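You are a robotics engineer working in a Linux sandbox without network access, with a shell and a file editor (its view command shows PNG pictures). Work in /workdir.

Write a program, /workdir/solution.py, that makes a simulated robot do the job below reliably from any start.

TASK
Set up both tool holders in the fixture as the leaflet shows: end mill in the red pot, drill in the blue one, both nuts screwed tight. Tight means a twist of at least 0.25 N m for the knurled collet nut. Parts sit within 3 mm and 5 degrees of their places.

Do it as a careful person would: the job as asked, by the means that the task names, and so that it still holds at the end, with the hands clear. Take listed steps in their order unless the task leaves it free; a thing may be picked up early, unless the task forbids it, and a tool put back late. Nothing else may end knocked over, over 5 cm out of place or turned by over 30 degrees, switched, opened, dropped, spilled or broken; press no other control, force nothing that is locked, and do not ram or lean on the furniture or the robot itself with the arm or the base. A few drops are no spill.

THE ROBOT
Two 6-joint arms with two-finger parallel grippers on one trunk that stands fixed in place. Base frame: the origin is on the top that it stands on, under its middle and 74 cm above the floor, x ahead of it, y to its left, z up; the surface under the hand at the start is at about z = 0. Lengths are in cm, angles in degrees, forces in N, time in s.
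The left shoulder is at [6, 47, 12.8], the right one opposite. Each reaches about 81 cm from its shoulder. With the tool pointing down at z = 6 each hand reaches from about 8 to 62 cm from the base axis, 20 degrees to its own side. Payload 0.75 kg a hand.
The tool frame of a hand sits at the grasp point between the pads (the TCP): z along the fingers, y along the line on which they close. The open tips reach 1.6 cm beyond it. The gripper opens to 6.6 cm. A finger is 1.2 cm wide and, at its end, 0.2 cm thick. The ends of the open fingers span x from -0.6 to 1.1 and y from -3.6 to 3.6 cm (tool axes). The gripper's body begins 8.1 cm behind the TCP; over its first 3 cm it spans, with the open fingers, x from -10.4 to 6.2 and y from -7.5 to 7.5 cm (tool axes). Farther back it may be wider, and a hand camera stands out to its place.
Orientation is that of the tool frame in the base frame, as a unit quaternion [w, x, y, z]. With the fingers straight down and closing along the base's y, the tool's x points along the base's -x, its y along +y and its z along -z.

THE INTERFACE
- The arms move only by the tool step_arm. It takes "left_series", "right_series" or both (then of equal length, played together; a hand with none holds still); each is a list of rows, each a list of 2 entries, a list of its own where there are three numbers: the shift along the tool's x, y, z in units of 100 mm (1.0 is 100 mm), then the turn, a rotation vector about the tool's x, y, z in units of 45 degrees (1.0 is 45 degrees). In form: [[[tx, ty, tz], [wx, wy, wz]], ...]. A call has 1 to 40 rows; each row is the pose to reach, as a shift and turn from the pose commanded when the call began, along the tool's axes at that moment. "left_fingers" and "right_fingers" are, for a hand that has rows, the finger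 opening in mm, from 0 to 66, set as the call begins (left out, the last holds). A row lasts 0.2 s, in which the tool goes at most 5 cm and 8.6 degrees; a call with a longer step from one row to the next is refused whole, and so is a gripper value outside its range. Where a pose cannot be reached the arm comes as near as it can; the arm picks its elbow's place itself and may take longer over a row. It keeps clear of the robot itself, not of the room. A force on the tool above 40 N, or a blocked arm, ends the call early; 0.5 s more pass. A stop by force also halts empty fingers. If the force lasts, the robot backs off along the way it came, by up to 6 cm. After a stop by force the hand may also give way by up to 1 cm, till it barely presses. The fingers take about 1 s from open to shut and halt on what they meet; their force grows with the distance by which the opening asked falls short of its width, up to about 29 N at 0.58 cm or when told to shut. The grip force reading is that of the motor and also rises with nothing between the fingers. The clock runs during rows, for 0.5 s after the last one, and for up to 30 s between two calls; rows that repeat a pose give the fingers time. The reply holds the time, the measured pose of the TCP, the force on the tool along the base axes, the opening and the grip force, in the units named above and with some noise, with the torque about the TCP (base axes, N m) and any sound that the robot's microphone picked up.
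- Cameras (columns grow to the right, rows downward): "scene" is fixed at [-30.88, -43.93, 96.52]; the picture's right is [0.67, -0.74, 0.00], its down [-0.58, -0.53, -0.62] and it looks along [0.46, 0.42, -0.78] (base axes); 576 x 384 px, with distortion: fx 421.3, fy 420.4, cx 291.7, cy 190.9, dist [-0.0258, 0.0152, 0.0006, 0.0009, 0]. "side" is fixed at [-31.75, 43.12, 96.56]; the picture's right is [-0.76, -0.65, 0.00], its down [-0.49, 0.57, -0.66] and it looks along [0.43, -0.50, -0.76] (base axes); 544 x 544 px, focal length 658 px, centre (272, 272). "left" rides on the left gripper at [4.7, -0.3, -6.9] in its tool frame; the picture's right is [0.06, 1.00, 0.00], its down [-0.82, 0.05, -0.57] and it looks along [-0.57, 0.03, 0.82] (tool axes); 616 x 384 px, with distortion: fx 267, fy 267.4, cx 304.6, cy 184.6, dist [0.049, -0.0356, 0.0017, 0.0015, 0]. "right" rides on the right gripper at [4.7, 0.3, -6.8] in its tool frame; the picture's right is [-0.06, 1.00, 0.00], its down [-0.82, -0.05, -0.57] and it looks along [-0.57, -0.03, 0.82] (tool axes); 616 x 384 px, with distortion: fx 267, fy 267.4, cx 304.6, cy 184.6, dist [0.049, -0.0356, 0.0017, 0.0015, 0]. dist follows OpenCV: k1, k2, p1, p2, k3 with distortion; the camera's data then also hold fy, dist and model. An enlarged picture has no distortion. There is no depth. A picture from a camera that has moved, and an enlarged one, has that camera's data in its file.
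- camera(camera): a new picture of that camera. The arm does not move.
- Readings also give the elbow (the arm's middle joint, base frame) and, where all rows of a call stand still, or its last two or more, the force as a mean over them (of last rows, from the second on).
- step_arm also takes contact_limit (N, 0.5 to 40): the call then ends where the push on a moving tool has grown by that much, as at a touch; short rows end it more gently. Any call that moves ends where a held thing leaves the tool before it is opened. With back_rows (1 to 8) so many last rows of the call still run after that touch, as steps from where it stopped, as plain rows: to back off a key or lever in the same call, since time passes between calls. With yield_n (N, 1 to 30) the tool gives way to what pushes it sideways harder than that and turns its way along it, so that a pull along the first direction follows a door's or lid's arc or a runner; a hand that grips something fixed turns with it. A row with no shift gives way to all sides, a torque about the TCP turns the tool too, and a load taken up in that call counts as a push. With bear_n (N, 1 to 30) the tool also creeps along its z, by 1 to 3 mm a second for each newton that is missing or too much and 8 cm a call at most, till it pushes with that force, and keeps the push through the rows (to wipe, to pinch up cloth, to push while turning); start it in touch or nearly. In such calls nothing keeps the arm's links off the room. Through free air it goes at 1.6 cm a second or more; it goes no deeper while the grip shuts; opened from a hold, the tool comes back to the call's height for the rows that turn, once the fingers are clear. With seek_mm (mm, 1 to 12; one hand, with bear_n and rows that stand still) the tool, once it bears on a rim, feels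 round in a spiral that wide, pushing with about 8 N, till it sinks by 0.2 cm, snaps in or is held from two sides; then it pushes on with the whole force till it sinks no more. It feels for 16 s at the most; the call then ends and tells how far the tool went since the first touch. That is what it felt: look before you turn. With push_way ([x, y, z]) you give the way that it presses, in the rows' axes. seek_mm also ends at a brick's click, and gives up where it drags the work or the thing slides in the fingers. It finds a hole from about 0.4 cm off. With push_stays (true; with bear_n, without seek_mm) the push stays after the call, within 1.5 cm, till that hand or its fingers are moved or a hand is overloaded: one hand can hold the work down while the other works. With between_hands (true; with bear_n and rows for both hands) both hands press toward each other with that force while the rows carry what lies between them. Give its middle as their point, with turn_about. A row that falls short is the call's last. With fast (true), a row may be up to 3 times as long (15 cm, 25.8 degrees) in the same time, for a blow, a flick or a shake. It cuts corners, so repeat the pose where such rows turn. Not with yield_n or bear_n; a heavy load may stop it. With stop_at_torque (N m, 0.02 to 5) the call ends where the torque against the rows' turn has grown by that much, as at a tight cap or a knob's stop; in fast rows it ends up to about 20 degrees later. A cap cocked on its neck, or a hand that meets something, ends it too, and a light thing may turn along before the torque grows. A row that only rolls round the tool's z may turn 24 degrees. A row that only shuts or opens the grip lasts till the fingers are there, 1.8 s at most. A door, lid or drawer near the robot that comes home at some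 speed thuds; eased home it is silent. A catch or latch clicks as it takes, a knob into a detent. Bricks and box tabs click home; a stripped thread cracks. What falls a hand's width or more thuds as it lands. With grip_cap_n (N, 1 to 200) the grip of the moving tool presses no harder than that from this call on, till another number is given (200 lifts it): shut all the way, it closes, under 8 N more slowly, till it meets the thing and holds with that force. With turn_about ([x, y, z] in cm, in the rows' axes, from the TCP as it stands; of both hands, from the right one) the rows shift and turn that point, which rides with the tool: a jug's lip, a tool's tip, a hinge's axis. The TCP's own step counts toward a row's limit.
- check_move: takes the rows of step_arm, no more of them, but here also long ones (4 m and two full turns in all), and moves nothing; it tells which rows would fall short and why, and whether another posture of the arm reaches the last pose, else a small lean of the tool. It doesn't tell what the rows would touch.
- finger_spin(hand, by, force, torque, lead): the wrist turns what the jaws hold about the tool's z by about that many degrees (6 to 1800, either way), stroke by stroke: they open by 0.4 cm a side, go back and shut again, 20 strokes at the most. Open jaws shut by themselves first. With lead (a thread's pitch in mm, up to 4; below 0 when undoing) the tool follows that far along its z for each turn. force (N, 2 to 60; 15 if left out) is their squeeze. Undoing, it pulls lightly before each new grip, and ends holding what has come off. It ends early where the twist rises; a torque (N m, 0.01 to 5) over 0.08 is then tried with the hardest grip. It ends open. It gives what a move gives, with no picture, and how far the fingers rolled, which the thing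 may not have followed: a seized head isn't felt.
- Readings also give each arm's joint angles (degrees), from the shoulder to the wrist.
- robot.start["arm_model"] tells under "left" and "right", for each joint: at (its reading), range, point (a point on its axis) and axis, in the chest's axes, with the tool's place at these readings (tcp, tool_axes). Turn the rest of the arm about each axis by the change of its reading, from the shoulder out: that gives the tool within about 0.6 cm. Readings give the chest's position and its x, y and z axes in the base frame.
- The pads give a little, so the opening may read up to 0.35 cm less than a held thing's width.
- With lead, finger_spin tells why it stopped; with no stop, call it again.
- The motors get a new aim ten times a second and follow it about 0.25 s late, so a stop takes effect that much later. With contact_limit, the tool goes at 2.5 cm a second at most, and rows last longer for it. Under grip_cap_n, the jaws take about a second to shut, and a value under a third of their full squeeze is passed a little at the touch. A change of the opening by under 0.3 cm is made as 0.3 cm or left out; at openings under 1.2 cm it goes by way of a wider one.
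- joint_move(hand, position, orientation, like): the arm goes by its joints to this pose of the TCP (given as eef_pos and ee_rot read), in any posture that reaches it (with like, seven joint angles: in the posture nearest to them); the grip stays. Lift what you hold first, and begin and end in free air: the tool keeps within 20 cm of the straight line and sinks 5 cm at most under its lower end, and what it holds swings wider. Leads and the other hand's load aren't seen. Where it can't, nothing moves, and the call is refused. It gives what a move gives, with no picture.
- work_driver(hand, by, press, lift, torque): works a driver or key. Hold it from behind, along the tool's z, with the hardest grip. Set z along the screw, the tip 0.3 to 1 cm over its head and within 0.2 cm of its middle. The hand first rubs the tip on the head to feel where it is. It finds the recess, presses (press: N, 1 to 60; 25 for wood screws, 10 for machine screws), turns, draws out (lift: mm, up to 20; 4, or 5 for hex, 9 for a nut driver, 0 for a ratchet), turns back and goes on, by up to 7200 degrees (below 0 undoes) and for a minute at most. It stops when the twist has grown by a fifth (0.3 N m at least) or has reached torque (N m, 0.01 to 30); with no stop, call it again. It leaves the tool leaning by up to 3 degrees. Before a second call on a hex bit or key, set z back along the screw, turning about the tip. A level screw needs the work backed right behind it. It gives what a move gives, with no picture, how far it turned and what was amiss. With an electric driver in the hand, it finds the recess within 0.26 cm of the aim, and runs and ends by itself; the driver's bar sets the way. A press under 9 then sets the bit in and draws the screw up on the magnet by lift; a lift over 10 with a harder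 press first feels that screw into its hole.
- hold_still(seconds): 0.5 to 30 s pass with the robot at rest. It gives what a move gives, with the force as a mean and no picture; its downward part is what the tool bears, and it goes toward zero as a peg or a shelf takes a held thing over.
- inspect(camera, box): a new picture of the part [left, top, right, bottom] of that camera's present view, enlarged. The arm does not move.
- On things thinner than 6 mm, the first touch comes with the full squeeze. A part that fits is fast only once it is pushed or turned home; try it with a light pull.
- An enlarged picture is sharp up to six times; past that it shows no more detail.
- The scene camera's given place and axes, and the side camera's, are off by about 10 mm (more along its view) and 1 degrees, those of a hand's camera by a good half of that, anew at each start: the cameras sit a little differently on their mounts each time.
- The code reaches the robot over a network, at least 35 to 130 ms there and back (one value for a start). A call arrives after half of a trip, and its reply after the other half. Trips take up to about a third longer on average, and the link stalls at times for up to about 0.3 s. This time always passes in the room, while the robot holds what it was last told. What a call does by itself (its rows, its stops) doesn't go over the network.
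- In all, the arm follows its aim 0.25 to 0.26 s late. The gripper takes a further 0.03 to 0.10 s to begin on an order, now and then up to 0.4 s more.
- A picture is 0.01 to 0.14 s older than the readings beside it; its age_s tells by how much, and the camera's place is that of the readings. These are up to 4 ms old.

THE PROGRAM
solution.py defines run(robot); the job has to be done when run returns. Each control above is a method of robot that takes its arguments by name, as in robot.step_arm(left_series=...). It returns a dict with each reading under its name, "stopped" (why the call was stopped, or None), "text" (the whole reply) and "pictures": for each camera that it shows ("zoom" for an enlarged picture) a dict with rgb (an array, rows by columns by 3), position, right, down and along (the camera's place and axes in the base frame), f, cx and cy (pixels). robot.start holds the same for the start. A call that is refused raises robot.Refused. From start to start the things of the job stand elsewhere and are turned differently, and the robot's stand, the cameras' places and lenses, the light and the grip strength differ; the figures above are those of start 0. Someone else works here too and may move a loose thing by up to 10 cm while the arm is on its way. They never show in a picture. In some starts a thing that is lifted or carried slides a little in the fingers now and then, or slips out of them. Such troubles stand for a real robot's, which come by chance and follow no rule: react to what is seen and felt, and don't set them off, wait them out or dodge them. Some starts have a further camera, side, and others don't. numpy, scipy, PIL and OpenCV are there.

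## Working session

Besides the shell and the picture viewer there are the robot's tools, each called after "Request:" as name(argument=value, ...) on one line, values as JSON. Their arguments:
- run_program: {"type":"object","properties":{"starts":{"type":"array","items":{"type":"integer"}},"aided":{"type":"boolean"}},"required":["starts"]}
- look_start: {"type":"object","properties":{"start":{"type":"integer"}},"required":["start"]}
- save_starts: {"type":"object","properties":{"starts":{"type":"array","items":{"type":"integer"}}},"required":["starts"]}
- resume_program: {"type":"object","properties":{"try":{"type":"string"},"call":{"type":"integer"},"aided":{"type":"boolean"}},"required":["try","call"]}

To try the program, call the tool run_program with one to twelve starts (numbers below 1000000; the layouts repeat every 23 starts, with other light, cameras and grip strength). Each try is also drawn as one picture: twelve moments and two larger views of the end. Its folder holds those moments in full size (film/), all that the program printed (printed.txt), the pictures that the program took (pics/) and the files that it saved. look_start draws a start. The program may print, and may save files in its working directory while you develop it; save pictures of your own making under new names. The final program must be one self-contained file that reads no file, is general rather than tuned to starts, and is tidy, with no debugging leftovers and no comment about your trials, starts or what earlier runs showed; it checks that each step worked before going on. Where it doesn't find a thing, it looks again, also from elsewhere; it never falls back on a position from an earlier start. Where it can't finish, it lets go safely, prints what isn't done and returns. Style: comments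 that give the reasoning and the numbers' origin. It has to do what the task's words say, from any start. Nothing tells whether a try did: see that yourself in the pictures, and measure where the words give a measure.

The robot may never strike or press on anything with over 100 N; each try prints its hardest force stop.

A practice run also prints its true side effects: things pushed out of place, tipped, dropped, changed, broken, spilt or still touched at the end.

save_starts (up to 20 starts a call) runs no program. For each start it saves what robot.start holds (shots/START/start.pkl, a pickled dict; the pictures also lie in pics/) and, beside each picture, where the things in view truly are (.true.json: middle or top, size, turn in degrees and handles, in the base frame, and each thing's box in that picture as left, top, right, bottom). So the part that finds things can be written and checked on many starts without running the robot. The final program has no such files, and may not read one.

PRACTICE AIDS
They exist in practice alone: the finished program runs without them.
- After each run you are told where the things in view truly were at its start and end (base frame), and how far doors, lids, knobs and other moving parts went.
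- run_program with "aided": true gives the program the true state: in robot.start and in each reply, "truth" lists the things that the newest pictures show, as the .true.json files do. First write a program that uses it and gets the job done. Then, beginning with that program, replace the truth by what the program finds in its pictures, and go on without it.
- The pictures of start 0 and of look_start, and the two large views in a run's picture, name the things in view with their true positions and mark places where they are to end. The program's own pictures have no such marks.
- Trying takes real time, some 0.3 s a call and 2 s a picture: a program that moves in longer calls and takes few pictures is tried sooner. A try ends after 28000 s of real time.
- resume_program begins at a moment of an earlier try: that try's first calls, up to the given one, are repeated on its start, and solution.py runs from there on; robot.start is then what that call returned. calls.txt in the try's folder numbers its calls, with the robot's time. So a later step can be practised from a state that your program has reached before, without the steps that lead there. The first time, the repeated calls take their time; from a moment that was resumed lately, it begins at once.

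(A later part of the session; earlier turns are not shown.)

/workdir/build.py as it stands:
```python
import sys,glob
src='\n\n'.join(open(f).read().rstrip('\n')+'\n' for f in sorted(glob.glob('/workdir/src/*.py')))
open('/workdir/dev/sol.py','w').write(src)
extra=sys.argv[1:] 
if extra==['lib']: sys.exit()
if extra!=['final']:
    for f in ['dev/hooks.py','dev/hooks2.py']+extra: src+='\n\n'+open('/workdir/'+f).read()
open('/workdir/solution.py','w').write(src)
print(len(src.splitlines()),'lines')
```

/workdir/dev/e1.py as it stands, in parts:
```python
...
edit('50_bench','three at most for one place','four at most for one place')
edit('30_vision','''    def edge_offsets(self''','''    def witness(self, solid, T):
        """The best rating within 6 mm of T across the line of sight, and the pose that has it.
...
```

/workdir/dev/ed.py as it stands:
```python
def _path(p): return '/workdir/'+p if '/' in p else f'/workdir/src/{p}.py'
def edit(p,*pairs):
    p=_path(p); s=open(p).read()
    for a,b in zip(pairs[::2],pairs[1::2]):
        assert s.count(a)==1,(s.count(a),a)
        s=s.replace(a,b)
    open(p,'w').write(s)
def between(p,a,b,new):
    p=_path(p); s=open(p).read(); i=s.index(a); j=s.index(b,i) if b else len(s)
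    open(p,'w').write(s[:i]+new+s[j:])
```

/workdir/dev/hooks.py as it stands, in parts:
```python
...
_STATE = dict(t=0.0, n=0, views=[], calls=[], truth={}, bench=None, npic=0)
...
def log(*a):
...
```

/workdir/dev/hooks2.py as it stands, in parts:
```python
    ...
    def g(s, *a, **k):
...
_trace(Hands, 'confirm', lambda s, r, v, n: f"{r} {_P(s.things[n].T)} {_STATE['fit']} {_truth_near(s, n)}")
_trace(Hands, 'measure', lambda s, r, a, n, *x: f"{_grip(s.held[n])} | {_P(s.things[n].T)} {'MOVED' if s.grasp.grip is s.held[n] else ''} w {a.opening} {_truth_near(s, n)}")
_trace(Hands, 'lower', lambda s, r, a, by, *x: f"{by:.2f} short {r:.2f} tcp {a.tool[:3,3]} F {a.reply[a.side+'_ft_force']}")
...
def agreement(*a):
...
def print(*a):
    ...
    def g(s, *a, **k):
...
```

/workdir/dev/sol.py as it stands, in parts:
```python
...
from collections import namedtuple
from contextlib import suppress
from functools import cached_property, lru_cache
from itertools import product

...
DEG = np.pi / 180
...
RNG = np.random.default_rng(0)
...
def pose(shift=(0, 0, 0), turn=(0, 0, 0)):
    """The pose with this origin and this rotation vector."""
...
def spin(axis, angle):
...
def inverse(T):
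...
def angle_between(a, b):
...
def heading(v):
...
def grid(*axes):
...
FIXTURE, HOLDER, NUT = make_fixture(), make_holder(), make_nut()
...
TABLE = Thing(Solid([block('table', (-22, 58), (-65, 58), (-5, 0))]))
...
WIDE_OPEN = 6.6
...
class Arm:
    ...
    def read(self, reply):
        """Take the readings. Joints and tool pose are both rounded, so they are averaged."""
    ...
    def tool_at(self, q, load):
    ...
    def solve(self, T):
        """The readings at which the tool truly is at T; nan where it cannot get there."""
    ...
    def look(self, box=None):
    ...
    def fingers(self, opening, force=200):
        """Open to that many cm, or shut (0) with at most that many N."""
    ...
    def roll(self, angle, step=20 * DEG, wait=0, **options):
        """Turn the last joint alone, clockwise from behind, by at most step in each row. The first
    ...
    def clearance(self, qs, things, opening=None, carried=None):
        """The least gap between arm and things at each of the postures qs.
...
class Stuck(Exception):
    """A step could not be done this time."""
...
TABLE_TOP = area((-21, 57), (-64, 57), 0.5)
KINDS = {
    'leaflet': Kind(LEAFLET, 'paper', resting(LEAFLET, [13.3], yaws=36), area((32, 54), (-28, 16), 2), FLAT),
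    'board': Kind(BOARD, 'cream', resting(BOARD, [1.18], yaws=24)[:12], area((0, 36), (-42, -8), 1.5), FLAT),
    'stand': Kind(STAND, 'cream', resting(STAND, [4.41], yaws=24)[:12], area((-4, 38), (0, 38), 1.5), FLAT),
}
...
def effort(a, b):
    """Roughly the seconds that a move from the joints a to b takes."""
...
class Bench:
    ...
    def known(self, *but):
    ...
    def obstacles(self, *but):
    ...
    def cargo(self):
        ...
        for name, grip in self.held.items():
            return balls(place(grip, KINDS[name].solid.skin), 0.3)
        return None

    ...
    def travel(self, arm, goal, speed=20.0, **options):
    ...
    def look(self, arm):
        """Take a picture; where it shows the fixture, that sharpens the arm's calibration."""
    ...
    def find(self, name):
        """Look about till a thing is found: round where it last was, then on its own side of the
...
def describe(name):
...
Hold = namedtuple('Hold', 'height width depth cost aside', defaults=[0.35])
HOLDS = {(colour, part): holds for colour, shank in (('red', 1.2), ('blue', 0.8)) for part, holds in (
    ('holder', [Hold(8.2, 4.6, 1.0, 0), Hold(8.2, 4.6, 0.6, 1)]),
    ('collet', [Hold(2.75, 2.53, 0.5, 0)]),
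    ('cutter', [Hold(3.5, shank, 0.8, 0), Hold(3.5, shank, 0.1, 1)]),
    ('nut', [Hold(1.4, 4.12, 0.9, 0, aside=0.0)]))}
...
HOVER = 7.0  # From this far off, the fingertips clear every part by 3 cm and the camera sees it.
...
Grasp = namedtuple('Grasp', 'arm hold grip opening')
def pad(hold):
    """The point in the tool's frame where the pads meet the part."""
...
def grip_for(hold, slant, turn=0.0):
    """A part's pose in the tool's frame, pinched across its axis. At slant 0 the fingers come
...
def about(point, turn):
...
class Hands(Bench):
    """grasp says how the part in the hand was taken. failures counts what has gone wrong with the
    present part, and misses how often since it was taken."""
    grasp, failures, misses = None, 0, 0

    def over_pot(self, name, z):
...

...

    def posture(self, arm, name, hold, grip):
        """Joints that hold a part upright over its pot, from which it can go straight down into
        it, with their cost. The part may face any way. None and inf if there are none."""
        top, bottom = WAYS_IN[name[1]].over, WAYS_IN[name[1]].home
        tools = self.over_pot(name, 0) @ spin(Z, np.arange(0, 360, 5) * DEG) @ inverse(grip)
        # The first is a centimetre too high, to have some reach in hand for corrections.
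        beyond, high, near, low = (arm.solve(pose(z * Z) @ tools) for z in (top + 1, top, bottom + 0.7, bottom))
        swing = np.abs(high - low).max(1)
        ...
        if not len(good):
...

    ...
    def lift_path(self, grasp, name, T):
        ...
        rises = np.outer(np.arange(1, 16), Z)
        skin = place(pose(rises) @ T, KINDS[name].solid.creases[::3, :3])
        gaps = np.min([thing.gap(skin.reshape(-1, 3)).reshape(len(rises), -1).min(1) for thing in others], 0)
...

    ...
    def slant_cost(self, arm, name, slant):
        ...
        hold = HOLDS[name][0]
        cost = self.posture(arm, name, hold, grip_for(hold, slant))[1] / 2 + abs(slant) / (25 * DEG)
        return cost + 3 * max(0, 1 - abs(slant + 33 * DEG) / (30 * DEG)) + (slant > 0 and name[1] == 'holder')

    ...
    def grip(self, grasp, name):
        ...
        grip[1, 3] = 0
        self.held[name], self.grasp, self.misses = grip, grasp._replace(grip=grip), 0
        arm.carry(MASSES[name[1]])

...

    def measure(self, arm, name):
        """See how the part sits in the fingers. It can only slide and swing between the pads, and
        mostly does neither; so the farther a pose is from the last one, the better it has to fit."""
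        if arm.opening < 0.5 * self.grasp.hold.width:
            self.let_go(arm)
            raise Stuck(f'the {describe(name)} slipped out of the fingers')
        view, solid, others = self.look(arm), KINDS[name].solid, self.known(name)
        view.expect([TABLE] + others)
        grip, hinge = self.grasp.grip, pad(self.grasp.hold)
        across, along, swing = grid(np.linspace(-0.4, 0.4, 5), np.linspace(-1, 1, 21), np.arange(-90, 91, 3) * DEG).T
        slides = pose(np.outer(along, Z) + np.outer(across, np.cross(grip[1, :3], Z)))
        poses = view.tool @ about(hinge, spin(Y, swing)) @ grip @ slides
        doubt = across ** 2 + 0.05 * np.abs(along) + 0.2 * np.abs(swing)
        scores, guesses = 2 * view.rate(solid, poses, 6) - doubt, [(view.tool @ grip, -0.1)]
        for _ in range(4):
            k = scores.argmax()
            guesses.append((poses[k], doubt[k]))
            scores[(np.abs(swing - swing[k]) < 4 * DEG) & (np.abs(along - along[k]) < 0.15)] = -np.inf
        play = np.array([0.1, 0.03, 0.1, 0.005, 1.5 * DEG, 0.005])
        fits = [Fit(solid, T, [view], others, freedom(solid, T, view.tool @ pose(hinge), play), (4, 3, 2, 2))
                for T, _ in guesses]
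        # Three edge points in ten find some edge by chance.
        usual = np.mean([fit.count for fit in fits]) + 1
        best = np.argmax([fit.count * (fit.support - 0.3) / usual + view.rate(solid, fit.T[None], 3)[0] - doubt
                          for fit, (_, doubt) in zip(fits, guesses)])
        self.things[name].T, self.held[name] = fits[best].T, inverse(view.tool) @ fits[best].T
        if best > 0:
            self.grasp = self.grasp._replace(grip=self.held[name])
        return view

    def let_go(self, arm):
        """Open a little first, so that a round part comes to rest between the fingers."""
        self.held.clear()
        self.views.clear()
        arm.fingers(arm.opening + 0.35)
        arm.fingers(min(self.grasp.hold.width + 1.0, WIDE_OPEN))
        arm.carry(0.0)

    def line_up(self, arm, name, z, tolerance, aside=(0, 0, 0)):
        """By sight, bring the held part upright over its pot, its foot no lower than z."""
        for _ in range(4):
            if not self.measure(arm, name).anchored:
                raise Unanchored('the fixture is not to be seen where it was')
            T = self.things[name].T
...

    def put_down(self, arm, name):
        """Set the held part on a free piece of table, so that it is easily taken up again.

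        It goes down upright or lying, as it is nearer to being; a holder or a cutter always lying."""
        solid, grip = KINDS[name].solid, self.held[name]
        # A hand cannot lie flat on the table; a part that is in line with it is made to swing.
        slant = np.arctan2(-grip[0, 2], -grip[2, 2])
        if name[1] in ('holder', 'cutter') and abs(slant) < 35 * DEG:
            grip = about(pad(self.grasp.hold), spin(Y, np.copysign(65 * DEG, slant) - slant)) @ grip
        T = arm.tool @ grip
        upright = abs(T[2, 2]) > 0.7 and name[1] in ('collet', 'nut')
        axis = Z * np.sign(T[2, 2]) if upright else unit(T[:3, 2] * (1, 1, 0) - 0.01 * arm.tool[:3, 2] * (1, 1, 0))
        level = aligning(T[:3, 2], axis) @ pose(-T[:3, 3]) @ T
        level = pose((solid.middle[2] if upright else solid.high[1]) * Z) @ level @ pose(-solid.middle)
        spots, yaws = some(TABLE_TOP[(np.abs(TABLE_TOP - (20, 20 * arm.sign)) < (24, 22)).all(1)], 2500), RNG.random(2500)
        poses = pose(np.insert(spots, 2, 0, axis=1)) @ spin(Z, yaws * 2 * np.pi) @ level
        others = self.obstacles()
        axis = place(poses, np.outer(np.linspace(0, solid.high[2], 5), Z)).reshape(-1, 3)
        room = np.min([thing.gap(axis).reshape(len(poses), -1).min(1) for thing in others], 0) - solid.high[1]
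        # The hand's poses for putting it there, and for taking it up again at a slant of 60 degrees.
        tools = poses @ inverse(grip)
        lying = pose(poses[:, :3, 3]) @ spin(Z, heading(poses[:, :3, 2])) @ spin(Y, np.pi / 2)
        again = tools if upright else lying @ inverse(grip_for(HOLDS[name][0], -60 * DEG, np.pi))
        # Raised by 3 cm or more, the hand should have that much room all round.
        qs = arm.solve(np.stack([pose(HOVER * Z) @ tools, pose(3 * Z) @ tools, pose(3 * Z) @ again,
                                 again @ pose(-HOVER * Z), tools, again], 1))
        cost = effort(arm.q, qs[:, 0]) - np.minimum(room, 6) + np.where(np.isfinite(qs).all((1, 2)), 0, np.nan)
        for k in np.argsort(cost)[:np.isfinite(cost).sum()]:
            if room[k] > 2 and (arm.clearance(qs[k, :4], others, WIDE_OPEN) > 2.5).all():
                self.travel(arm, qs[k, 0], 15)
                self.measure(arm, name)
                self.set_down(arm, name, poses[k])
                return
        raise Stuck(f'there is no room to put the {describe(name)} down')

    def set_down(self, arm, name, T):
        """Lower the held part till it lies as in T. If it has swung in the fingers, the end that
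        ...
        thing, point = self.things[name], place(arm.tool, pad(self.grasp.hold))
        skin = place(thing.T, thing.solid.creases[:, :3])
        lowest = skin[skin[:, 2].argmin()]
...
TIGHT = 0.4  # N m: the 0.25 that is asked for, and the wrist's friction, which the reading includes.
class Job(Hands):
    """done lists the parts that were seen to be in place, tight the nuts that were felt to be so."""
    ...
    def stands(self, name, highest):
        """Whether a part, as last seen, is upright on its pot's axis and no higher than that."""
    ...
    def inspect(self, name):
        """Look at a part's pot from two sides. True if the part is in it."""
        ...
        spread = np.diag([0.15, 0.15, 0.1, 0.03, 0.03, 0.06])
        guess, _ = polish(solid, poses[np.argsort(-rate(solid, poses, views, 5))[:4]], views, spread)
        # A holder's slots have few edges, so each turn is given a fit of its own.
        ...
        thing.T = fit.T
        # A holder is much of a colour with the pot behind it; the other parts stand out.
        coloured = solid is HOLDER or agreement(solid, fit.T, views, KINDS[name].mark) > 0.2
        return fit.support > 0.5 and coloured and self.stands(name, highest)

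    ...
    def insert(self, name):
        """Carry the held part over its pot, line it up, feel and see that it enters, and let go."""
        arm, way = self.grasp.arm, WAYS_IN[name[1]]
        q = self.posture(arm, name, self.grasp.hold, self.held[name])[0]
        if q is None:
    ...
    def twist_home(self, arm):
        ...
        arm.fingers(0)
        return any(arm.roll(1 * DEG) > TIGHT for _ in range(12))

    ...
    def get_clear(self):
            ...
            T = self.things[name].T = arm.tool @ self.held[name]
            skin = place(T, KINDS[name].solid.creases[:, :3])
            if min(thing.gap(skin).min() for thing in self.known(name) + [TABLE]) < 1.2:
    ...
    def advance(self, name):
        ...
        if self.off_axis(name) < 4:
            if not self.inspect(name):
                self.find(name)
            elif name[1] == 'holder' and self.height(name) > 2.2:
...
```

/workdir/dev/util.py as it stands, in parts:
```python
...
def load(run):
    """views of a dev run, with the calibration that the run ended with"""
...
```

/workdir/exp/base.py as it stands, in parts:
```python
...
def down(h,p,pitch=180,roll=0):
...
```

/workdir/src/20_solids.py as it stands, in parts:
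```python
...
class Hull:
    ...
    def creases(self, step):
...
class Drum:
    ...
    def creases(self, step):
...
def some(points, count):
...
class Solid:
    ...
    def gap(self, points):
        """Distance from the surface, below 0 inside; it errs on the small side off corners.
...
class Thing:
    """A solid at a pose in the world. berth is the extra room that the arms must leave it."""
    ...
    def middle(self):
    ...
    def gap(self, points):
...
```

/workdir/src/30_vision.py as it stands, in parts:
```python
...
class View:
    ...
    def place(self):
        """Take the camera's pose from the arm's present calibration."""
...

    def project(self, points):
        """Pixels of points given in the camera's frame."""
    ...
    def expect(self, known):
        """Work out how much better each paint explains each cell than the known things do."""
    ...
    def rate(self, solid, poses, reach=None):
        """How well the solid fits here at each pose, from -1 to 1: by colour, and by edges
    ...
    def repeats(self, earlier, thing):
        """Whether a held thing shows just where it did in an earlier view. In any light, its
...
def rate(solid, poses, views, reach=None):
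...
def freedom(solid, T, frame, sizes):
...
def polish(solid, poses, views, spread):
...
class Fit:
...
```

View /workdir/start0/pics/000_scene.png

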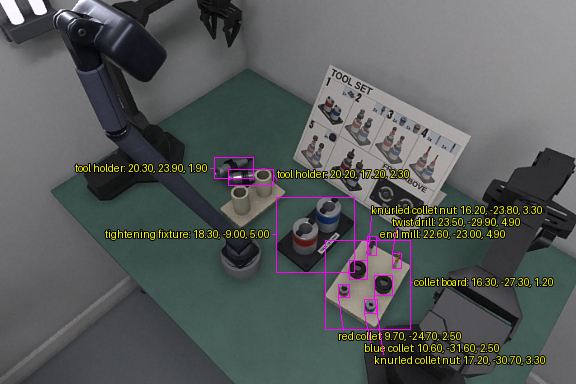

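```bash
cd /workdir/dev; cat > e2.py <<'EOF'
from ed import *
edit('00_head','from contextlib import suppress\n','from contextlib import suppress\nfrom copy import copy\n')
edit('30_vision','''    def project(self, points):''','''    def as_if(self, other):
        """This picture as if taken where the other was. A held part shows alike from anywhere."""
        twin = copy(self)
        twin.tool, twin.T, twin.eye = other.tool, other.T, other.eye
        return twin

    def project(self, points):''')
between('60_hands','    def measure(self, arm, name):','    def let_go(self, arm):','''    def measure(self, arm, name):
        """See how the part sits in the fingers. One picture can mislead, as steel mirrors what is
        round it; so the first two that show the part alike are read together, and that reading
        stands till a picture shows that it has shifted."""
        if arm.opening < 0.5 * self.grasp.hold.width:
            self.let_go(arm)
            raise Stuck(f'the {describe(name)} slipped out of the fingers')
        view, thing = self.look(arm), self.things[name]
        thing.T = view.tool @ self.held[name]
        view.expect([TABLE] + self.known(name))
        if not (self.alike and view.repeats(self.alike[-1], thing)):
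            self.alike, self.grasp = [], self.grasp._replace(grip=self.held[name])
        if len(self.alike) < 2:
            self.alike.append(view)
            self.sits = inverse(view.T) @ self.pose_in_hand(name, [one.as_if(view) for one in self.alike])
        thing.T, self.held[name] = view.T @ self.sits, arm.mount @ self.sits
        return view

    def pose_in_hand(self, name, views):
        """A part can only slide and swing between the pads, and mostly does neither; so the
        farther a pose is from the one before, the better it has to fit."""
        solid, others, tool = KINDS[name].solid, self.known(name), views[-1].tool
        grip, hinge = self.grasp.grip, pad(self.grasp.hold)
        height = place(inverse(grip), hinge)[2]
        slides = np.linspace(-2.5, 2.5, 51)
        slides = slides[np.abs(height - slides - solid.middle[2]) < solid.middle[2] + 0.3]
        across, along, swing = grid(np.linspace(-0.4, 0.4, 5), np.r_[0, slides], np.arange(-90, 91, 3) * DEG).T
        shifts = pose(np.outer(along, Z) + np.outer(across, np.cross(grip[1, :3], Z)))
        poses = tool @ about(hinge, spin(Y, swing)) @ grip @ shifts
        doubt = across ** 2 * (2.5 if name[1] == 'cutter' else 1) + 0.05 * np.abs(along) + 0.2 * np.abs(swing)
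        scores, guesses = 2 * rate(solid, poses, views, 6) / len(views) - doubt, [(tool @ grip, -0.1)]
        for _ in range(4):
            k = scores.argmax()
            guesses.append((poses[k], doubt[k]))
            scores[(np.abs(swing - swing[k]) < 4 * DEG) & (np.abs(along - along[k]) < 0.15)] = -np.inf
        play = np.array([0.1, 0.03, 0.1, 0.005, 1.5 * DEG, 0.005])
        fits = [Fit(solid, T, views, others, freedom(solid, T, tool @ pose(hinge), play), (4, 3, 2, 2))
                for T, _ in guesses]
        # Three edge points in ten find some edge by chance.
        usual = np.mean([fit.count for fit in fits]) + 1
        merits = [fit.count * (fit.support - 0.3) / usual + rate(solid, fit.T[None], views, 3)[0] / len(views) - doubt
                  for fit, (_, doubt) in zip(fits, guesses)]
        return fits[np.argmax(merits)].T

''')
edit('60_hands','''    """grasp says how the part in the hand was taken. failures counts what has gone wrong with the
    present part, and misses how often since it was taken."""
    grasp, failures, misses = None, 0, 0
''','''    """grasp says how the part in the hand was taken, sits is its pose in the camera's frame and
    alike the pictures that this was read from. failures counts what has gone wrong with the
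    present part, and misses how often since it was taken."""
    grasp, sits, alike, failures, misses = None, None, (), 0, 0
''',
'''self.held[name], self.grasp, self.misses = grip, grasp._replace(grip=grip), 0''',
'''self.held[name], self.grasp, self.alike, self.misses = grip, grasp._replace(grip=grip), [], 0''',
'''            if not self.measure(arm, name).anchored:
                raise''','''            # A holder may hide the fixture, but with 1 cm of play it needs no sighting.
            if not self.measure(arm, name).anchored and name[1] != 'holder':
                raise''',
'''    def posture(self, arm, name, hold, grip):
        """Joints that hold a part upright over its pot, from which it can go straight down into
        it, with their cost. The part may face any way. None and inf if there are none."""''',
'''    def posture(self, arm, name, hold, grip, spare):
        """Joints that hold a part upright over its pot, from which it can go straight down into
        it or up by spare, with their cost. The part may face any way. None and inf for none."""''',
'''        # The first is a centimetre too high, to have some reach in hand for corrections.
        beyond, high, near, low = (arm.solve(pose(z * Z) @ tools) for z in (top + 1, top, bottom + 0.7, bottom))''',
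'''        beyond, high, near, low = (arm.solve(pose(z * Z) @ tools) for z in (top + spare, top, bottom + 0.7, bottom))''',
'''        cost = self.posture(arm, name, hold, grip_for(hold, slant))[1] / 2''','''        # The part may slide in the grip, so 1.5 cm of reach is kept in hand.
        cost = self.posture(arm, name, hold, grip_for(hold, slant), 1.5)[1] / 2''',
'KINDS[name].solid.creases[::3, :3])','KINDS[name].solid.skin)',
'skin = place(thing.T, thing.solid.creases[:, :3])','skin = place(thing.T, thing.solid.skin)')
edit('70_job','self.posture(arm, name, self.grasp.hold, self.held[name])[0]','self.posture(arm, name, self.grasp.hold, self.held[name], 0.3)[0]',
'skin = place(T, KINDS[name].solid.creases[:, :3])','skin = place(T, KINDS[name].solid.skin)',
'guess, _ = polish(solid, poses[np.argsort','guess, score = polish(solid, poses[np.argsort',
'''        # A holder is much of a colour with the pot behind it; the other parts stand out.
        coloured = solid is HOLDER or agreement(solid, fit.T, views, KINDS[name].mark) > 0.2
        return fit.support > 0.5 and coloured and self.stands(name, highest)''',
'''        # A holder is much of a colour with the pot behind it, so its edges decide. The other parts
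        # rate 0.55 or more in two views and agree in colour; an empty place rates under 0.3.
        if solid is HOLDER:
            return fit.support > 0.5 and self.stands(name, highest)
        share = agreement(solid, np.array([fit.T] * len(views)), views, KINDS[name].mark)
        return score > 0.4 and share > -0.2 and self.stands(name, highest)''',
'''            if not self.inspect(name):
                self.find(name)''','''            if not (self.inspect(name) or self.inspect(name)):
                self.find(name)''')
EOF
python3 e2.py; cd ..; python3 build.py lib; grep -n "measure" dev/hooks2.py | cut -c1-80; ls runs/025_start9; grep -n "measure" runs/025_start9/log.txt | cut -c1-200 | tail -22
```

```text
13:_trace(Hands, 'measure', lambda s, r, a, n, *x: f"{_grip(s.held[n])} | {_P(s.
64:for _n in ('confirm', 'measure', 'inspect'): _after(Job, _n)
calls.txt
cp_blue_collet.pkl
cp_blue_cutter.pkl
cp_blue_holder.pkl
cp_red_collet.pkl
cp_red_holder.pkl
film
film.png
log.txt
pics
printed.txt
rec.pkl
solution.py
522:[319  912.4 c  218] measure foot [0.91 0.   3.53] slant 12.6 side -0.1 | [13.26 -8.09 19.35] tilt 3.8  w 0.66 TRUE d [-0.08  0.02  0.06] tilt 5
526:[321  915.8 c  220] measure foot [0.92 0.   3.52] slant 12.6 side -0.1 | [13.26 -8.11 19.39] tilt 3.7  w 0.66 TRUE d [-0.08 -0.05  0.12] tilt 5
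530:[323  919.8 c  222] measure foot [0.91 0.   3.53] slant 12.6 side -0.1 | [13.25 -8.1  19.4 ] tilt 3.7  w 0.66 TRUE d [-0.08 -0.06  0.11] tilt 5
534:[325  923.6 c  224] measure foot [0.92 0.   3.52] slant 12.7 side -0.1 | [13.25 -8.09 19.46] tilt 3.6  w 0.66 TRUE d [-0.07 -0.06  0.15] tilt 5
538:[327  927.5 c  227] measure foot [0.92 0.   3.53] slant 12.7 side -0.1 | [13.26 -8.12 19.49] tilt 3.6  w 0.66 TRUE d [-0.08 -0.04  0.12] tilt 5
542:[329  931.6 c  229] measure foot [0.92 0.   3.52] slant 12.7 side -0.1 | [13.26 -8.11 19.53] tilt 3.6  w 0.66 TRUE d [-0.08 -0.04  0.08] tilt 5
546:[331  935.2 c  231] measure foot [0.92 0.   3.53] slant 12.7 side -0.1 | [13.26 -8.12 19.55] tilt 3.6  w 0.66 TRUE d [-0.08 -0.04  0.16] tilt 5
550:[333  938.7 c  233] measure foot [0.92 0.   3.53] slant 12.6 side -0.1 | [13.26 -8.09 19.57] tilt 3.5  w 0.66 TRUE d [-0.08 -0.06  0.13] tilt 5
554:[335  941.9 c  235] measure foot [0.92 0.   3.52] slant 12.7 side -0.1 | [13.25 -8.1  19.59] tilt 3.5  w 0.66 TRUE d [-0.07 -0.05  0.12] tilt 5
558:[337  945.2 c  237] measure foot [0.93 0.   3.52] slant 12.7 side -0.1 | [13.25 -8.1  19.6 ] tilt 3.5  w 0.66 TRUE d [-0.07 -0.05  0.1 ] tilt 5
562:[339  948.4 c  239] measure foot [0.92 0.   3.53] slant 12.7 side -0.1 | [13.25 -8.1  19.61] tilt 3.5  w 0.66 TRUE d [-0.07 -0.04  0.1 ] tilt 5
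566:[341  952.2 c  241] measure foot [0.93 0.   3.52] slant 12.7 side -0.1 | [13.25 -8.1  19.63] tilt 3.4  w 0.66 TRUE d [-0.07 -0.04  0.08] tilt 5
570:[343  955.8 c  243] measure foot [0.93 0.   3.52] slant 12.7 side -0.1 | [13.26 -8.11 19.64] tilt 3.4  w 0.66 TRUE d [-0.07 -0.03  0.07] tilt 5
574:[345  959.4 c  245] measure foot [0.92 0.   3.53] slant 12.7 side -0.1 | [13.26 -8.12 19.65] tilt 3.5  w 0.66 TRUE d [-0.08 -0.03  0.16] tilt 5
578:[347  964.6 c  247] measure foot [0.93 0.   3.53] slant 12.8 side -0.1 | [13.26 -8.11 19.66] tilt 3.5  w 0.66 TRUE d [-0.08 -0.04  0.15] tilt 5
582:[349  968.1 c  250] measure foot [0.93 0.   3.53] slant 12.8 side -0.1 | [13.26 -8.13 19.67] tilt 3.6  w 0.66 TRUE d [-0.08 -0.03  0.13] tilt 5
586:[351  972.4 c  252] measure foot [0.93 0.   3.53] slant 12.8 side -0.1 | [13.26 -8.12 19.67] tilt 3.5  w 0.66 TRUE d [-0.08 -0.03  0.13] tilt 5
589:[353  977.8 c  254] measure foot [0.93 0.   3.53] slant 12.9 side -0.1 | [13.26 -8.12 19.68] tilt 3.6  w 0.66 TRUE d [-0.08 -0.03  0.13] tilt 5
592:[355  981.4 c  256] measure foot [0.93 0.   3.53] slant 12.8 side -0.1 | [13.26 -8.13 19.7 ] tilt 3.5  w 0.66 TRUE d [-0.08 -0.02  0.11] tilt 5
595:[357  985.0 c  258] measure foot [0.93 0.   3.53] slant 12.8 side -0.1 | [13.26 -8.13 19.69] tilt 3.5  w 0.66 TRUE d [-0.08 -0.02  0.11] tilt 5
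598:[359  988.4 c  260] measure foot [0.93 0.   3.53] slant 12.8 side -0.1 | [13.26 -8.13 19.7 ] tilt 3.4  w 0.66 TRUE d [-0.08 -0.02  0.11] tilt 5
601:[361  991.7 c  262] measure foot [0.93 0.   3.53] slant 12.8 side -0.1 | [13.26 -8.13 19.71] tilt 3.5  w 0.66 TRUE d [-0.08 -0.02  0.1 ] tilt 5
```

```bash
cd /workdir/dev; cat > t47.py <<'EOF'
# replay of measure with the new code
from util import *
import re
def word(n): return {'holder':'holder','collet':n[0]+' collet','cutter':{'red':'mill','blue':'drill'}[n[0]],'nut':'nut'}[n[1]]
def gs(g): return f'{g[0,3]:.2f} {g[2,3]:.2f} s{np.arctan2(-g[0,2],-g[2,2])/DEG:.1f}'
for run in sys.argv[1:]:
    if not os.path.exists(f'/workdir/runs/{run}/rec.pkl'): continue
    b,R=load(run); txt=open(f'/workdir/runs/{run}/log.txt').read()
    ms={int(m.group(1)) for m in re.finditer(r'\[ *(\d+) [^\]]*\] measure (.*)',txt)}
    cs={int(m.group(1)) for m in re.finditer(r'\[ *(\d+) [^\]]*\] confirm (.*)',txt)}
    ch=[(int(m.group(1)),eval(m.group(2))) for m in re.finditer(r'\[ *(\d+) [^\]]*\] choose .*? (?:left|right) (\(.*?\)) open',txt)]
    h=Job(b.left.robot); h.left,h.right=b.left,b.right; fresh=False; last={}
    for k,r in enumerate(R['views']):
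        if k<2 or 'terms' not in r: continue
        a=getattr(h,r['side'])
        if r['n'] in cs: fresh=True
        if r['n'] in ms and r.get('held'):
            nm=list(r['held'])[0]
            h.things={n:Thing(FIXTURE if n=='fixture' else KINDS[n].solid,T) for n,T in r['things'].items()}
            if fresh:
                a.terms=last[r['side']]; grip=inverse(a.tool_at(r['q'],r['load']))@r['things'][nm]
                hold=Hold(*[c for n,c in ch if n<=r['n']][-1],0,0.0 if nm[1]=='nut' else 0.35)
                h.held={nm:grip}; h.grasp=Grasp(a,hold,grip,0); h.alike=[]; fresh=False; cnt=0
                print(run[-7:],nm,'grasp',gs(grip))
            cnt+=1
            if cnt<=7:
                v=view(b,r,True); h.look=lambda arm:v; t0=time.time(); n0=list(h.alike)
                h.measure(a,nm)
                tr=[t for t in r['truth'] or () if word(nm) in t['name']]
                def err(T):
                    if not tr: return ''
                    mid=place(T,KINDS[nm].solid.middle); t=min(tr,key=lambda t:np.linalg.norm(t['centre']-mid))
                    return f"d {np.linalg.norm(t['centre']-mid):.2f} t {angle_between(T[:3,2],Z)/DEG-t['tilt']:.0f}"
                if h.alike!=n0 or np.abs(h.held[nm]-r['held'][nm]).max()>.15: print(f"   {r['n']} k{k} alike {len(h.alike)} {'new ' if h.alike!=n0 else 'kept'} {gs(h.held[nm])} {err(h.things[nm].T)} | old {gs(r['held'][nm])} {err(r['after'][nm])} {time.time()-t0:.1f}s",flush=True)
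        last[r['side']]=r['terms']
EOF
(python3 t47.py 025_start9 025_start2 > /tmp/a.txt 2>&1 &  python3 t47.py 025_start0 025_start6 025_start3 > /tmp/b.txt 2>&1; wait); cat /tmp/a.txt /tmp/b.txt | cut -c1-120
```

```text
_start9 ('blue', 'holder') grasp 10.54 2.77 s80.1
   38 k17 alike 1 new  9.50 5.81 s61.8 d 0.33 t 0 | old 9.49 5.82 s61.8 d 0.33 t 0 1.6s
   40 k18 alike 2 new  9.48 5.85 s61.7 d 0.56 t 1 | old 9.47 5.88 s61.5 d 0.56 t 1 1.8s
_start9 ('blue', 'holder') grasp -7.33 3.37 s-69.9
   55 k22 alike 1 new  -7.34 3.25 s-69.9 d 0.36 t -0 | old -7.34 3.25 s-69.9 d 0.36 t -0 0.9s
   57 k23 alike 2 new  -7.35 3.25 s-69.9 d 0.19 t -1 | old -7.35 3.25 s-69.9 d 0.19 t -1 2.0s
_start9 ('red', 'holder') grasp -7.45 -2.38 s-109.9
   97 k33 alike 1 new  -7.39 -2.42 s-109.2 d 0.08 t -0 | old -7.39 -2.42 s-109.1 d 0.08 t -0 0.9s
   99 k34 alike 2 new  -7.39 -2.41 s-109.1 d 0.07 t 0 | old -7.40 -2.40 s-109.0 d 0.06 t 0 1.4s
_start9 ('red', 'holder') grasp -7.28 3.43 s-69.9
   113 k38 alike 1 new  -7.24 3.33 s-69.8 d 0.12 t -0 | old -7.24 3.33 s-69.8 d 0.12 t -0 1.4s
   115 k39 alike 2 new  -7.24 3.32 s-69.8 d 0.15 t -0 | old -7.24 3.33 s-69.8 d 0.15 t -0 1.9s
_start9 ('blue', 'collet') grasp 0.40 4.14 s0.2
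   159 k48 alike 1 new  0.16 4.12 s-1.0 d 0.08 t 0 | old 0.15 4.10 s-1.1 d 0.08 t 0 0.8s
   161 k49 alike 2 new  0.18 4.05 s-1.1 d 0.12 t -1 | old 0.17 4.08 s-1.0 d 0.08 t -1 1.2s
_start9 ('blue', 'collet') grasp 0.25 3.89 s-0.3
   184 k57 alike 1 new  0.02 3.90 s-4.2 d 0.10 t 0 | old 0.02 3.90 s-4.3 d 0.10 t 0 1.0s
   186 k58 alike 2 new  0.02 3.90 s-4.3 d 0.13 t 0 | old 0.06 3.88 s-3.8 d 0.16 t 1 1.7s
_start9 ('blue', 'collet') grasp 0.37 3.98 s-0.2
   209 k66 alike 1 new  0.26 4.03 s-1.3 d 0.21 t 3 | old 0.25 4.04 s-1.5 d 0.20 t 3 0.5s
   211 k67 alike 2 new  0.14 4.10 s-3.2 d 0.19 t -1 | old 0.16 4.06 s-3.1 d 0.24 t -1 1.9s
_start9 ('red', 'collet') grasp 0.32 3.85 s0.3
   233 k74 alike 1 new  0.31 3.87 s-0.0 d 0.08 t 0 | old 0.31 3.88 s-0.0 d 0.07 t 0 1.1s
   235 k75 alike 2 new  0.32 3.88 s0.2 d 0.11 t 0 | old 0.32 3.88 s0.3 d 0.11 t 1 0.9s
_start9 ('red', 'collet') grasp 0.18 3.91 s-0.3
   257 k82 alike 1 new  -0.10 3.60 s-5.4 d 0.64 t 5 | old -0.21 3.94 s-4.9 d 0.29 t 5 0.6s
   259 k83 alike 2 new  -0.19 3.99 s-3.2 d 0.14 t -3 | old -0.20 3.90 s-4.7 d 0.19 t -5 1.7s
_start9 ('blue', 'cutter') grasp 0.35 4.45 s-0.3
   281 k89 alike 1 new  0.26 4.57 s-0.8 d 0.15 t 1 | old 0.26 4.59 s-0.8 d 0.17 t 1 0.8s
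   283 k90 alike 2 new  0.24 4.59 s-0.9 d 0.13 t 0 | old 0.28 4.53 s-1.0 d 0.13 t 0 1.2s
   286 k91 alike 2 kept 0.24 4.59 s-0.9 d 0.10 t 0 | old 0.46 4.00 s-3.2 d 0.65 t 2 1.0s
   288 k92 alike 2 kept 0.24 4.59 s-0.9 d 0.07 t -1 | old 0.49 3.96 s-3.3 d 0.78 t -3 0.3s
   295 k93 alike 1 new  0.57 4.07 s4.7 d 0.12 t -1 | old 0.57 4.01 s-2.6 d 0.53 t -6 1.0s
   297 k94 alike 2 new  0.56 4.10 s5.0 d 0.13 t -1 | old 0.61 3.93 s-2.2 d 0.57 t -8 1.5s
   299 k95 alike 2 kept 0.56 4.11 s5.0 d 0.14 t -1 | old 0.75 3.65 s5.2 d 0.38 t -0 0.5s
_start2 ('blue', 'holder') grasp 8.06 3.81 s70.1
   140 k65 alike 1 new  8.15 3.76 s69.9 d 0.46 t 0 | old 8.15 3.75 s69.9 d 0.46 t 0 1.6s
   142 k66 alike 1 new  8.21 3.68 s70.1 d 0.91 t 1 | old 8.21 3.69 s70.1 d 0.92 t 1 0.6s
   145 k67 alike 2 new  8.21 3.68 s70.1 d 0.95 t 1 | old 8.21 3.68 s70.1 d 0.96 t 1 1.0s
_start2 ('blue', 'holder') grasp -7.24 3.37 s-69.9
   188 k85 alike 1 new  -7.27 3.39 s-69.3 d 0.81 t 0 | old -7.26 3.37 s-69.3 d 0.79 t 0 0.6s
   190 k86 alike 1 new  -7.22 3.65 s-68.9 d 0.75 t -1 | old -7.21 3.67 s-68.7 d 0.74 t -1 0.6s
   193 k87 alike 2 new  -7.22 3.68 s-68.8 d 0.72 t -1 | old -7.24 3.64 s-69.0 d 0.74 t -1 1.1s
_start2 ('red', 'holder') grasp -7.49 3.59 s-70.7
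   236 k95 alike 1 new  -7.49 3.64 s-70.1 d 0.72 t -0 | old -7.48 3.65 s-70.1 d 0.71 t -0 0.5s
   238 k96 alike 2 new  -7.51 3.63 s-70.2 d 0.72 t -1 | old -7.53 3.61 s-70.4 d 0.73 t -1 1.1s
   245 k98 alike 1 new  -7.53 3.67 s-70.1 d 0.68 t 1 | old -7.54 3.66 s-70.2 d 0.67 t 1 0.6s
_start2 ('blue', 'collet') grasp 0.27 3.74 s-0.1
   288 k106 alike 1 new  0.18 3.77 s0.5 d 0.71 t 0 | old 0.18 3.77 s0.5 d 0.71 t 0 0.4s
   290 k107 alike 2 new  0.19 3.76 s0.5 d 0.68 t -1 | old 0.19 3.75 s0.5 d 0.68 t -1 0.7s
   296 k109 alike 2 kept 0.18 3.76 s0.5 d 0.73 t -0 | old -0.51 3.51 s-17.2 d 0.92 t 17 0.1s
   299 k110 alike 2 kept 0.19 3.76 s0.5 d 0.69 t -1 | old -0.53 3.52 s-17.7 d 0.89 t 17 0.1s
_start2 ('blue', 'collet') grasp 0.35 3.78 s-0.3
   323 k119 alike 1 new  0.34 3.95 s2.3 d 0.74 t -0 | old 0.34 3.95 s2.3 d 0.74 t -0 0.5s
   325 k120 alike 2 new  0.33 3.97 s2.4 d 0.71 t 0 | old 0.33 3.95 s2.3 d 0.71 t 0 0.8s
   331 k122 alike 2 kept 0.33 3.97 s2.4 d 0.67 t -1 | old 0.31 3.76 s-1.2 d 0.64 t 2 0.1s
_start2 ('red', 'collet') grasp 0.27 3.73 s-0.3
   401 k153 alike 1 new  0.16 3.76 s-0.0 d 0.75 t 0 | old 0.16 3.76 s-0.0 d 0.75 t 0 0.4s
   403 k154 alike 2 new  0.16 3.77 s-0.0 d 0.69 t -1 | old 0.15 3.77 s-0.2 d 0.69 t -1 0.8s
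_start2 ('red', 'cutter') grasp 0.22 4.14 s-0.0
   427 k162 alike 1 new  0.38 6.06 s-0.8 d 0.99 t 1 | old -0.78 4.93 s-13.9 d 1.94 t 14 0.6s
   429 k163 alike 1 new  0.38 6.10 s-0.2 d 0.96 t -0 | old 0.38 6.10 s-0.2 d 0.95 t -0 0.6s
   431 k164 alike 2 new  0.38 6.15 s-0.0 d 0.89 t -1 | old 0.37 6.19 s0.1 d 0.87 t -1 0.9s
_start2 ('red', 'nut') grasp 0.05 2.05 s-0.4
   453 k170 alike 1 new  0.06 2.11 s-0.2 d 0.83 t 0 | old 0.06 2.12 s-0.3 d 0.84 t 0 0.5s
   455 k171 alike 2 new  0.09 2.10 s0.0 d 0.75 t 0 | old 0.10 2.10 s0.1 d 0.74 t 0 0.7s
   461 k173 alike 1 new  0.03 2.09 s-0.5 d 0.71 t 1 | old 0.03 2.08 s-0.6 d 0.71 t 1 0.4s
_start0 ('blue', 'holder') grasp -7.81 -0.46 s-99.8
   35 k15 alike 1 new  -7.85 -0.50 s-99.7 d 0.39 t -1 | old -7.85 -0.50 s-99.6 d 0.39 t -1 1.5s
   37 k16 alike 2 new  -7.86 -0.49 s-99.6 d 0.27 t -0 | old -7.87 -0.48 s-99.5 d 0.27 t -0 1.6s
_start0 ('blue', 'holder') grasp -7.38 3.26 s-70.2
   52 k20 alike 1 new  -7.48 3.19 s-70.5 d 0.22 t -0 | old -7.48 3.19 s-70.5 d 0.22 t -0 0.8s
   55 k21 alike 2 new  -7.48 3.18 s-70.5 d 0.18 t -0 | old -7.49 3.18 s-70.5 d 0.18 t -0 1.6s
_start0 ('red', 'holder') grasp -4.75 6.87 s-39.6
   107 k31 alike 1 new  -4.65 6.86 s-39.0 d 0.34 t -1 | old -4.67 6.85 s-39.2 d 0.35 t -1 0.9s
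   109 k32 alike 2 new  -4.74 6.82 s-39.5 d 0.19 t -0 | old -4.77 6.80 s-39.7 d 0.17 t -0 1.3s
_start0 ('blue', 'collet') grasp 0.32 4.10 s0.3
   155 k42 alike 1 new  0.16 4.16 s0.0 d 0.12 t 0 | old 0.15 4.17 s0.0 d 0.12 t 0 1.1s
   157 k43 alike 2 new  0.16 4.16 s0.2 d 0.25 t -1 | old 0.18 4.13 s0.4 d 0.26 t -1 1.2s
   163 k45 alike 2 kept 0.15 4.16 s0.2 d 0.25 t 0 | old 0.40 3.93 s2.3 d 0.46 t 3 0.2s
_start0 ('red', 'collet') grasp 0.36 3.83 s0.3
   250 k84 alike 1 new  0.33 3.84 s0.3 d 0.22 t 0 | old 0.33 3.84 s0.2 d 0.22 t 0 0.8s
   252 k85 alike 2 new  0.32 3.85 s0.3 d 0.22 t -1 | old 0.31 3.85 s0.3 d 0.21 t -1 1.2s
_start0 ('red', 'collet') grasp 0.23 3.83 s-0.2
   274 k92 alike 1 new  -0.10 4.03 s-4.8 d 0.23 t 2 | old 0.04 3.99 s-2.7 d 0.24 t 3 0.6s
   276 k93 alike 2 new  -0.03 4.05 s-3.4 d 0.27 t -1 | old 0.01 4.03 s-2.8 d 0.29 t -2 1.8s
   281 k95 alike 2 kept -0.03 4.05 s-3.4 d 0.20 t -1 | old 0.23 3.90 s-0.2 d 0.39 t 2 0.4s
_start0 ('red', 'cutter') grasp 0.30 4.26 s-0.1
   295 k99 alike 1 new  0.35 4.32 s1.3 d 0.19 t 1 | old 0.35 4.32 s1.3 d 0.19 t 1 0.9s
   297 k100 alike 2 new  0.35 4.30 s1.2 d 0.16 t -1 | old 0.37 4.24 s1.0 d 0.18 t -1 1.6s
_start0 ('red', 'nut') grasp 0.01 2.20 s-0.3
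   316 k106 alike 1 new  -0.02 2.29 s-0.4 d 0.23 t 0 | old -0.02 2.29 s-0.4 d 0.23 t 0 0.8s
   318 k107 alike 2 new  -0.02 2.29 s-0.4 d 0.22 t 0 | old 0.01 2.27 s-0.0 d 0.23 t 0 1.4s
_start6 ('blue', 'holder') grasp -7.59 3.34 s-70.2
   42 k16 alike 1 new  -7.57 3.09 s-70.3 d 0.38 t -0 | old -7.66 3.17 s-70.2 d 0.35 t 0 0.7s
   44 k17 alike 2 new  -7.44 3.05 s-69.8 d 0.48 t -0 | old -7.67 3.18 s-70.2 d 0.37 t -0 2.4s
   46 k18 alike 1 new  -7.53 2.97 s-70.5 d 0.66 t 0 | old -7.64 3.04 s-70.6 d 0.61 t 0 1.3s
   48 k19 alike 2 new  -7.64 3.03 s-70.5 d 0.60 t -0 | old -7.64 3.03 s-70.6 d 0.60 t -0 1.6s
   51 k20 alike 1 new  -7.63 3.07 s-70.3 d 0.54 t -1 | old -7.65 3.05 s-70.4 d 0.54 t -1 1.7s
_start6 ('blue', 'collet') grasp 0.33 3.95 s-0.2
   88 k29 alike 1 new  0.11 3.99 s-0.4 d 0.69 t -1 | old 0.11 4.00 s-0.4 d 0.69 t -1 1.1s
   90 k30 alike 2 new  0.13 3.91 s-0.5 d 0.55 t 0 | old 0.11 3.95 s-0.6 d 0.55 t 1 1.0s
_start6 ('blue', 'collet') grasp 0.38 3.95 s-0.0
   111 k37 alike 1 new  0.33 3.91 s-0.6 d 0.52 t 0 | old 0.34 3.91 s-0.6 d 0.52 t 0 0.6s
   113 k38 alike 2 new  0.34 3.90 s-0.6 d 0.50 t 0 | old 0.34 3.90 s-0.5 d 0.50 t 0 1.1s
```

```bash
cd /workdir/dev; cat > e3.py <<'EOF'
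from ed import *
between('60_hands','    def put_down(self, arm, name):','    def set_down(self','''    def put_down(self, arm, name):
        """Set the held part on a free piece of table, if possible where it is easily taken up again.

        A collet or a nut stands there if it is upright in the hand; all else is laid down."""
        solid, grip, others = KINDS[name].solid, self.held[name], self.obstacles()
        slant = np.arctan2(-grip[0, 2], -grip[2, 2])
        if name[1] in ('collet', 'nut') and abs(slant) < 45 * DEG:
            level, height, regrip = spin(Y, np.pi - slant) @ grip, solid.middle[2], grip
        else:
            # A hand cannot lie flat on the table; a part that is in line with it is made to swing.
            swung = np.copysign(np.clip(abs(slant), 65 * DEG, 115 * DEG), slant)
            grip = about(pad(self.grasp.hold), spin(Y, swung - slant)) @ grip
            level, height = spin(Y, np.pi - swung + np.copysign(np.pi / 2, swung)) @ grip, solid.high[1]
            regrip = grip_for(HOLDS[name][-1], -60 * DEG, heading(inverse(level)[:3, 2]) + np.pi)
        level[:3, 3] += height * Z - place(level, solid.middle)
        spots = some(TABLE_TOP[(np.abs(TABLE_TOP - (20, 20 * arm.sign)) < (24, 22)).all(1)], 2500)
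        poses = pose(np.insert(spots, 2, 0, axis=1), np.outer(RNG.uniform(0, 2 * np.pi, len(spots)), Z)) @ level
        axis = place(poses, np.outer(np.linspace(0, solid.high[2], 5), Z)).reshape(-1, 3)
        room = np.min([thing.gap(axis).reshape(len(poses), -1).min(1) for thing in others], 0) - solid.high[1]
        for grips in ([grip, regrip], [grip]):
            tools = poses[:, None] @ inverse(np.array(grips))
            # Raised by 3 cm or more, the hand should have that much room all round.
            qs = arm.solve(np.stack([pose(HOVER * Z) @ tools, tools @ pose(-HOVER * Z), pose(3 * Z) @ tools, tools], 1))
            cost = effort(arm.q, qs[:, 0, 0]) - np.minimum(room, 6)
            for k in np.argsort(cost):
                if room[k] > 2 and np.isfinite(qs[k]).all() and (
                        arm.clearance(qs[k, :3].reshape(-1, 6), others, WIDE_OPEN) > 2.5).all():
                    self.travel(arm, qs[k, 0, 0], 15)
                    self.measure(arm, name)
                    return self.set_down(arm, name, poses[k])
        raise Stuck(f'there is no room to put the {describe(name)} down')

''')
edit('70_job','for _ in range(12))','for _ in range(20))')
s=open('hooks2.py').read()
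s=s.replace("""{'MOVED' if s.grasp.grip is s.held[n] else ''} w""","""alike {len(s.alike)}{'*' if s.alike[-1] is r else ''} w""")
open('hooks2.py','w').write(s)
EOF
python3 e3.py; cd ..; python3 build.py lib; cat > dev/t48.py <<'EOF'
from util import *
# regrip geometry check
for name in [('red','holder'),('red','cutter'),('red','collet')]:
  for slant in np.array([-110,-70,-10,10,70,120])*DEG:
    solid=KINDS[name].solid; hold=HOLDS[name][0]; grip=grip_for(hold,slant,1.0)
    s=np.arctan2(-grip[0, 2], -grip[2, 2])
    swung = np.copysign(np.clip(abs(s), 65 * DEG, 115 * DEG), s)
    grip = about(pad(hold), spin(Y, swung - s)) @ grip
    level= spin(Y, np.pi - swung + np.copysign(np.pi / 2, swung)) @ grip
    regrip = grip_for(HOLDS[name][-1], -60 * DEG, heading(inverse(level)[:3, 2]) + np.pi)
    print(name[1],round(s/DEG),level[:3,2],(level@inverse(grip))[:3,2],(level@inverse(regrip))[:3,2],(level@inverse(regrip))[:3,1])
EOF
cd dev; python3 t48.py | head -7
```

```text
holder -110 [-1.  0.  0.] [-0.34 -0.   -0.94] [ 0.5   0.79 -0.36] [0.   0.42 0.91]
holder -70 [-1.  0.  0.] [ 0.34  0.   -0.94] [ 0.5   0.79 -0.36] [0.   0.42 0.91]
holder -10 [-1.  0.  0.] [ 0.42  0.   -0.91] [ 0.5   0.79 -0.36] [0.   0.42 0.91]
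holder 10 [1. 0. 0.] [-0.42  0.   -0.91] [-0.5  -0.79 -0.36] [-0.   -0.42  0.91]
holder 70 [1. 0. 0.] [-0.34 -0.   -0.94] [-0.5  -0.79 -0.36] [-0.   -0.42  0.91]
holder 120 [1. 0. 0.] [ 0.42  0.   -0.91] [-0.5  -0.79 -0.36] [-0.   -0.42  0.91]
cutter -110 [-1.  0.  0.] [-0.34 -0.   -0.94] [ 0.5   0.79 -0.36] [0.   0.42 0.91]
```

```bash
cd /workdir/dev; python3 - <<'EOF'
from ed import *
edit('60_hands','heading(inverse(level)[:3, 2]) + np.pi)','-heading(level[2, :3]))')
edit('dev/t48.py','heading(inverse(level)[:3, 2]) + np.pi)','-heading(level[2, :3]))')
EOF
python3 t48.py | head -4
cat > x_dev.py <<'EOF'
_STATE.update(limit=1700, roll_truth=True)
def _twist_home(s, arm):
    arm.fingers(0); ok = False; more = 0
    for _ in range(30):
        ok = arm.roll(1 * DEG) > TIGHT or ok; more += ok
        if more > 8: break
    return ok
Job.twist_home = _twist_home
EOF
cd ..; python3 build.py dev/x_dev.py; python3 -m pyflakes dev/sol.py 2>/dev/null
```

```text
holder -110 [-1.  0.  0.] [-0.34 -0.   -0.94] [ 0.5  -0.   -0.87] [-0.  1.  0.]
holder -70 [-1.  0.  0.] [ 0.34  0.   -0.94] [ 0.5  -0.   -0.87] [ 0.  1. -0.]
holder -10 [-1.  0.  0.] [ 0.42  0.   -0.91] [ 0.5  -0.   -0.87] [0. 1. 0.]
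holder 10 [1. 0. 0.] [-0.42  0.   -0.91] [-0.5  -0.   -0.87] [ 0. -1.  0.]
2362 lines
```

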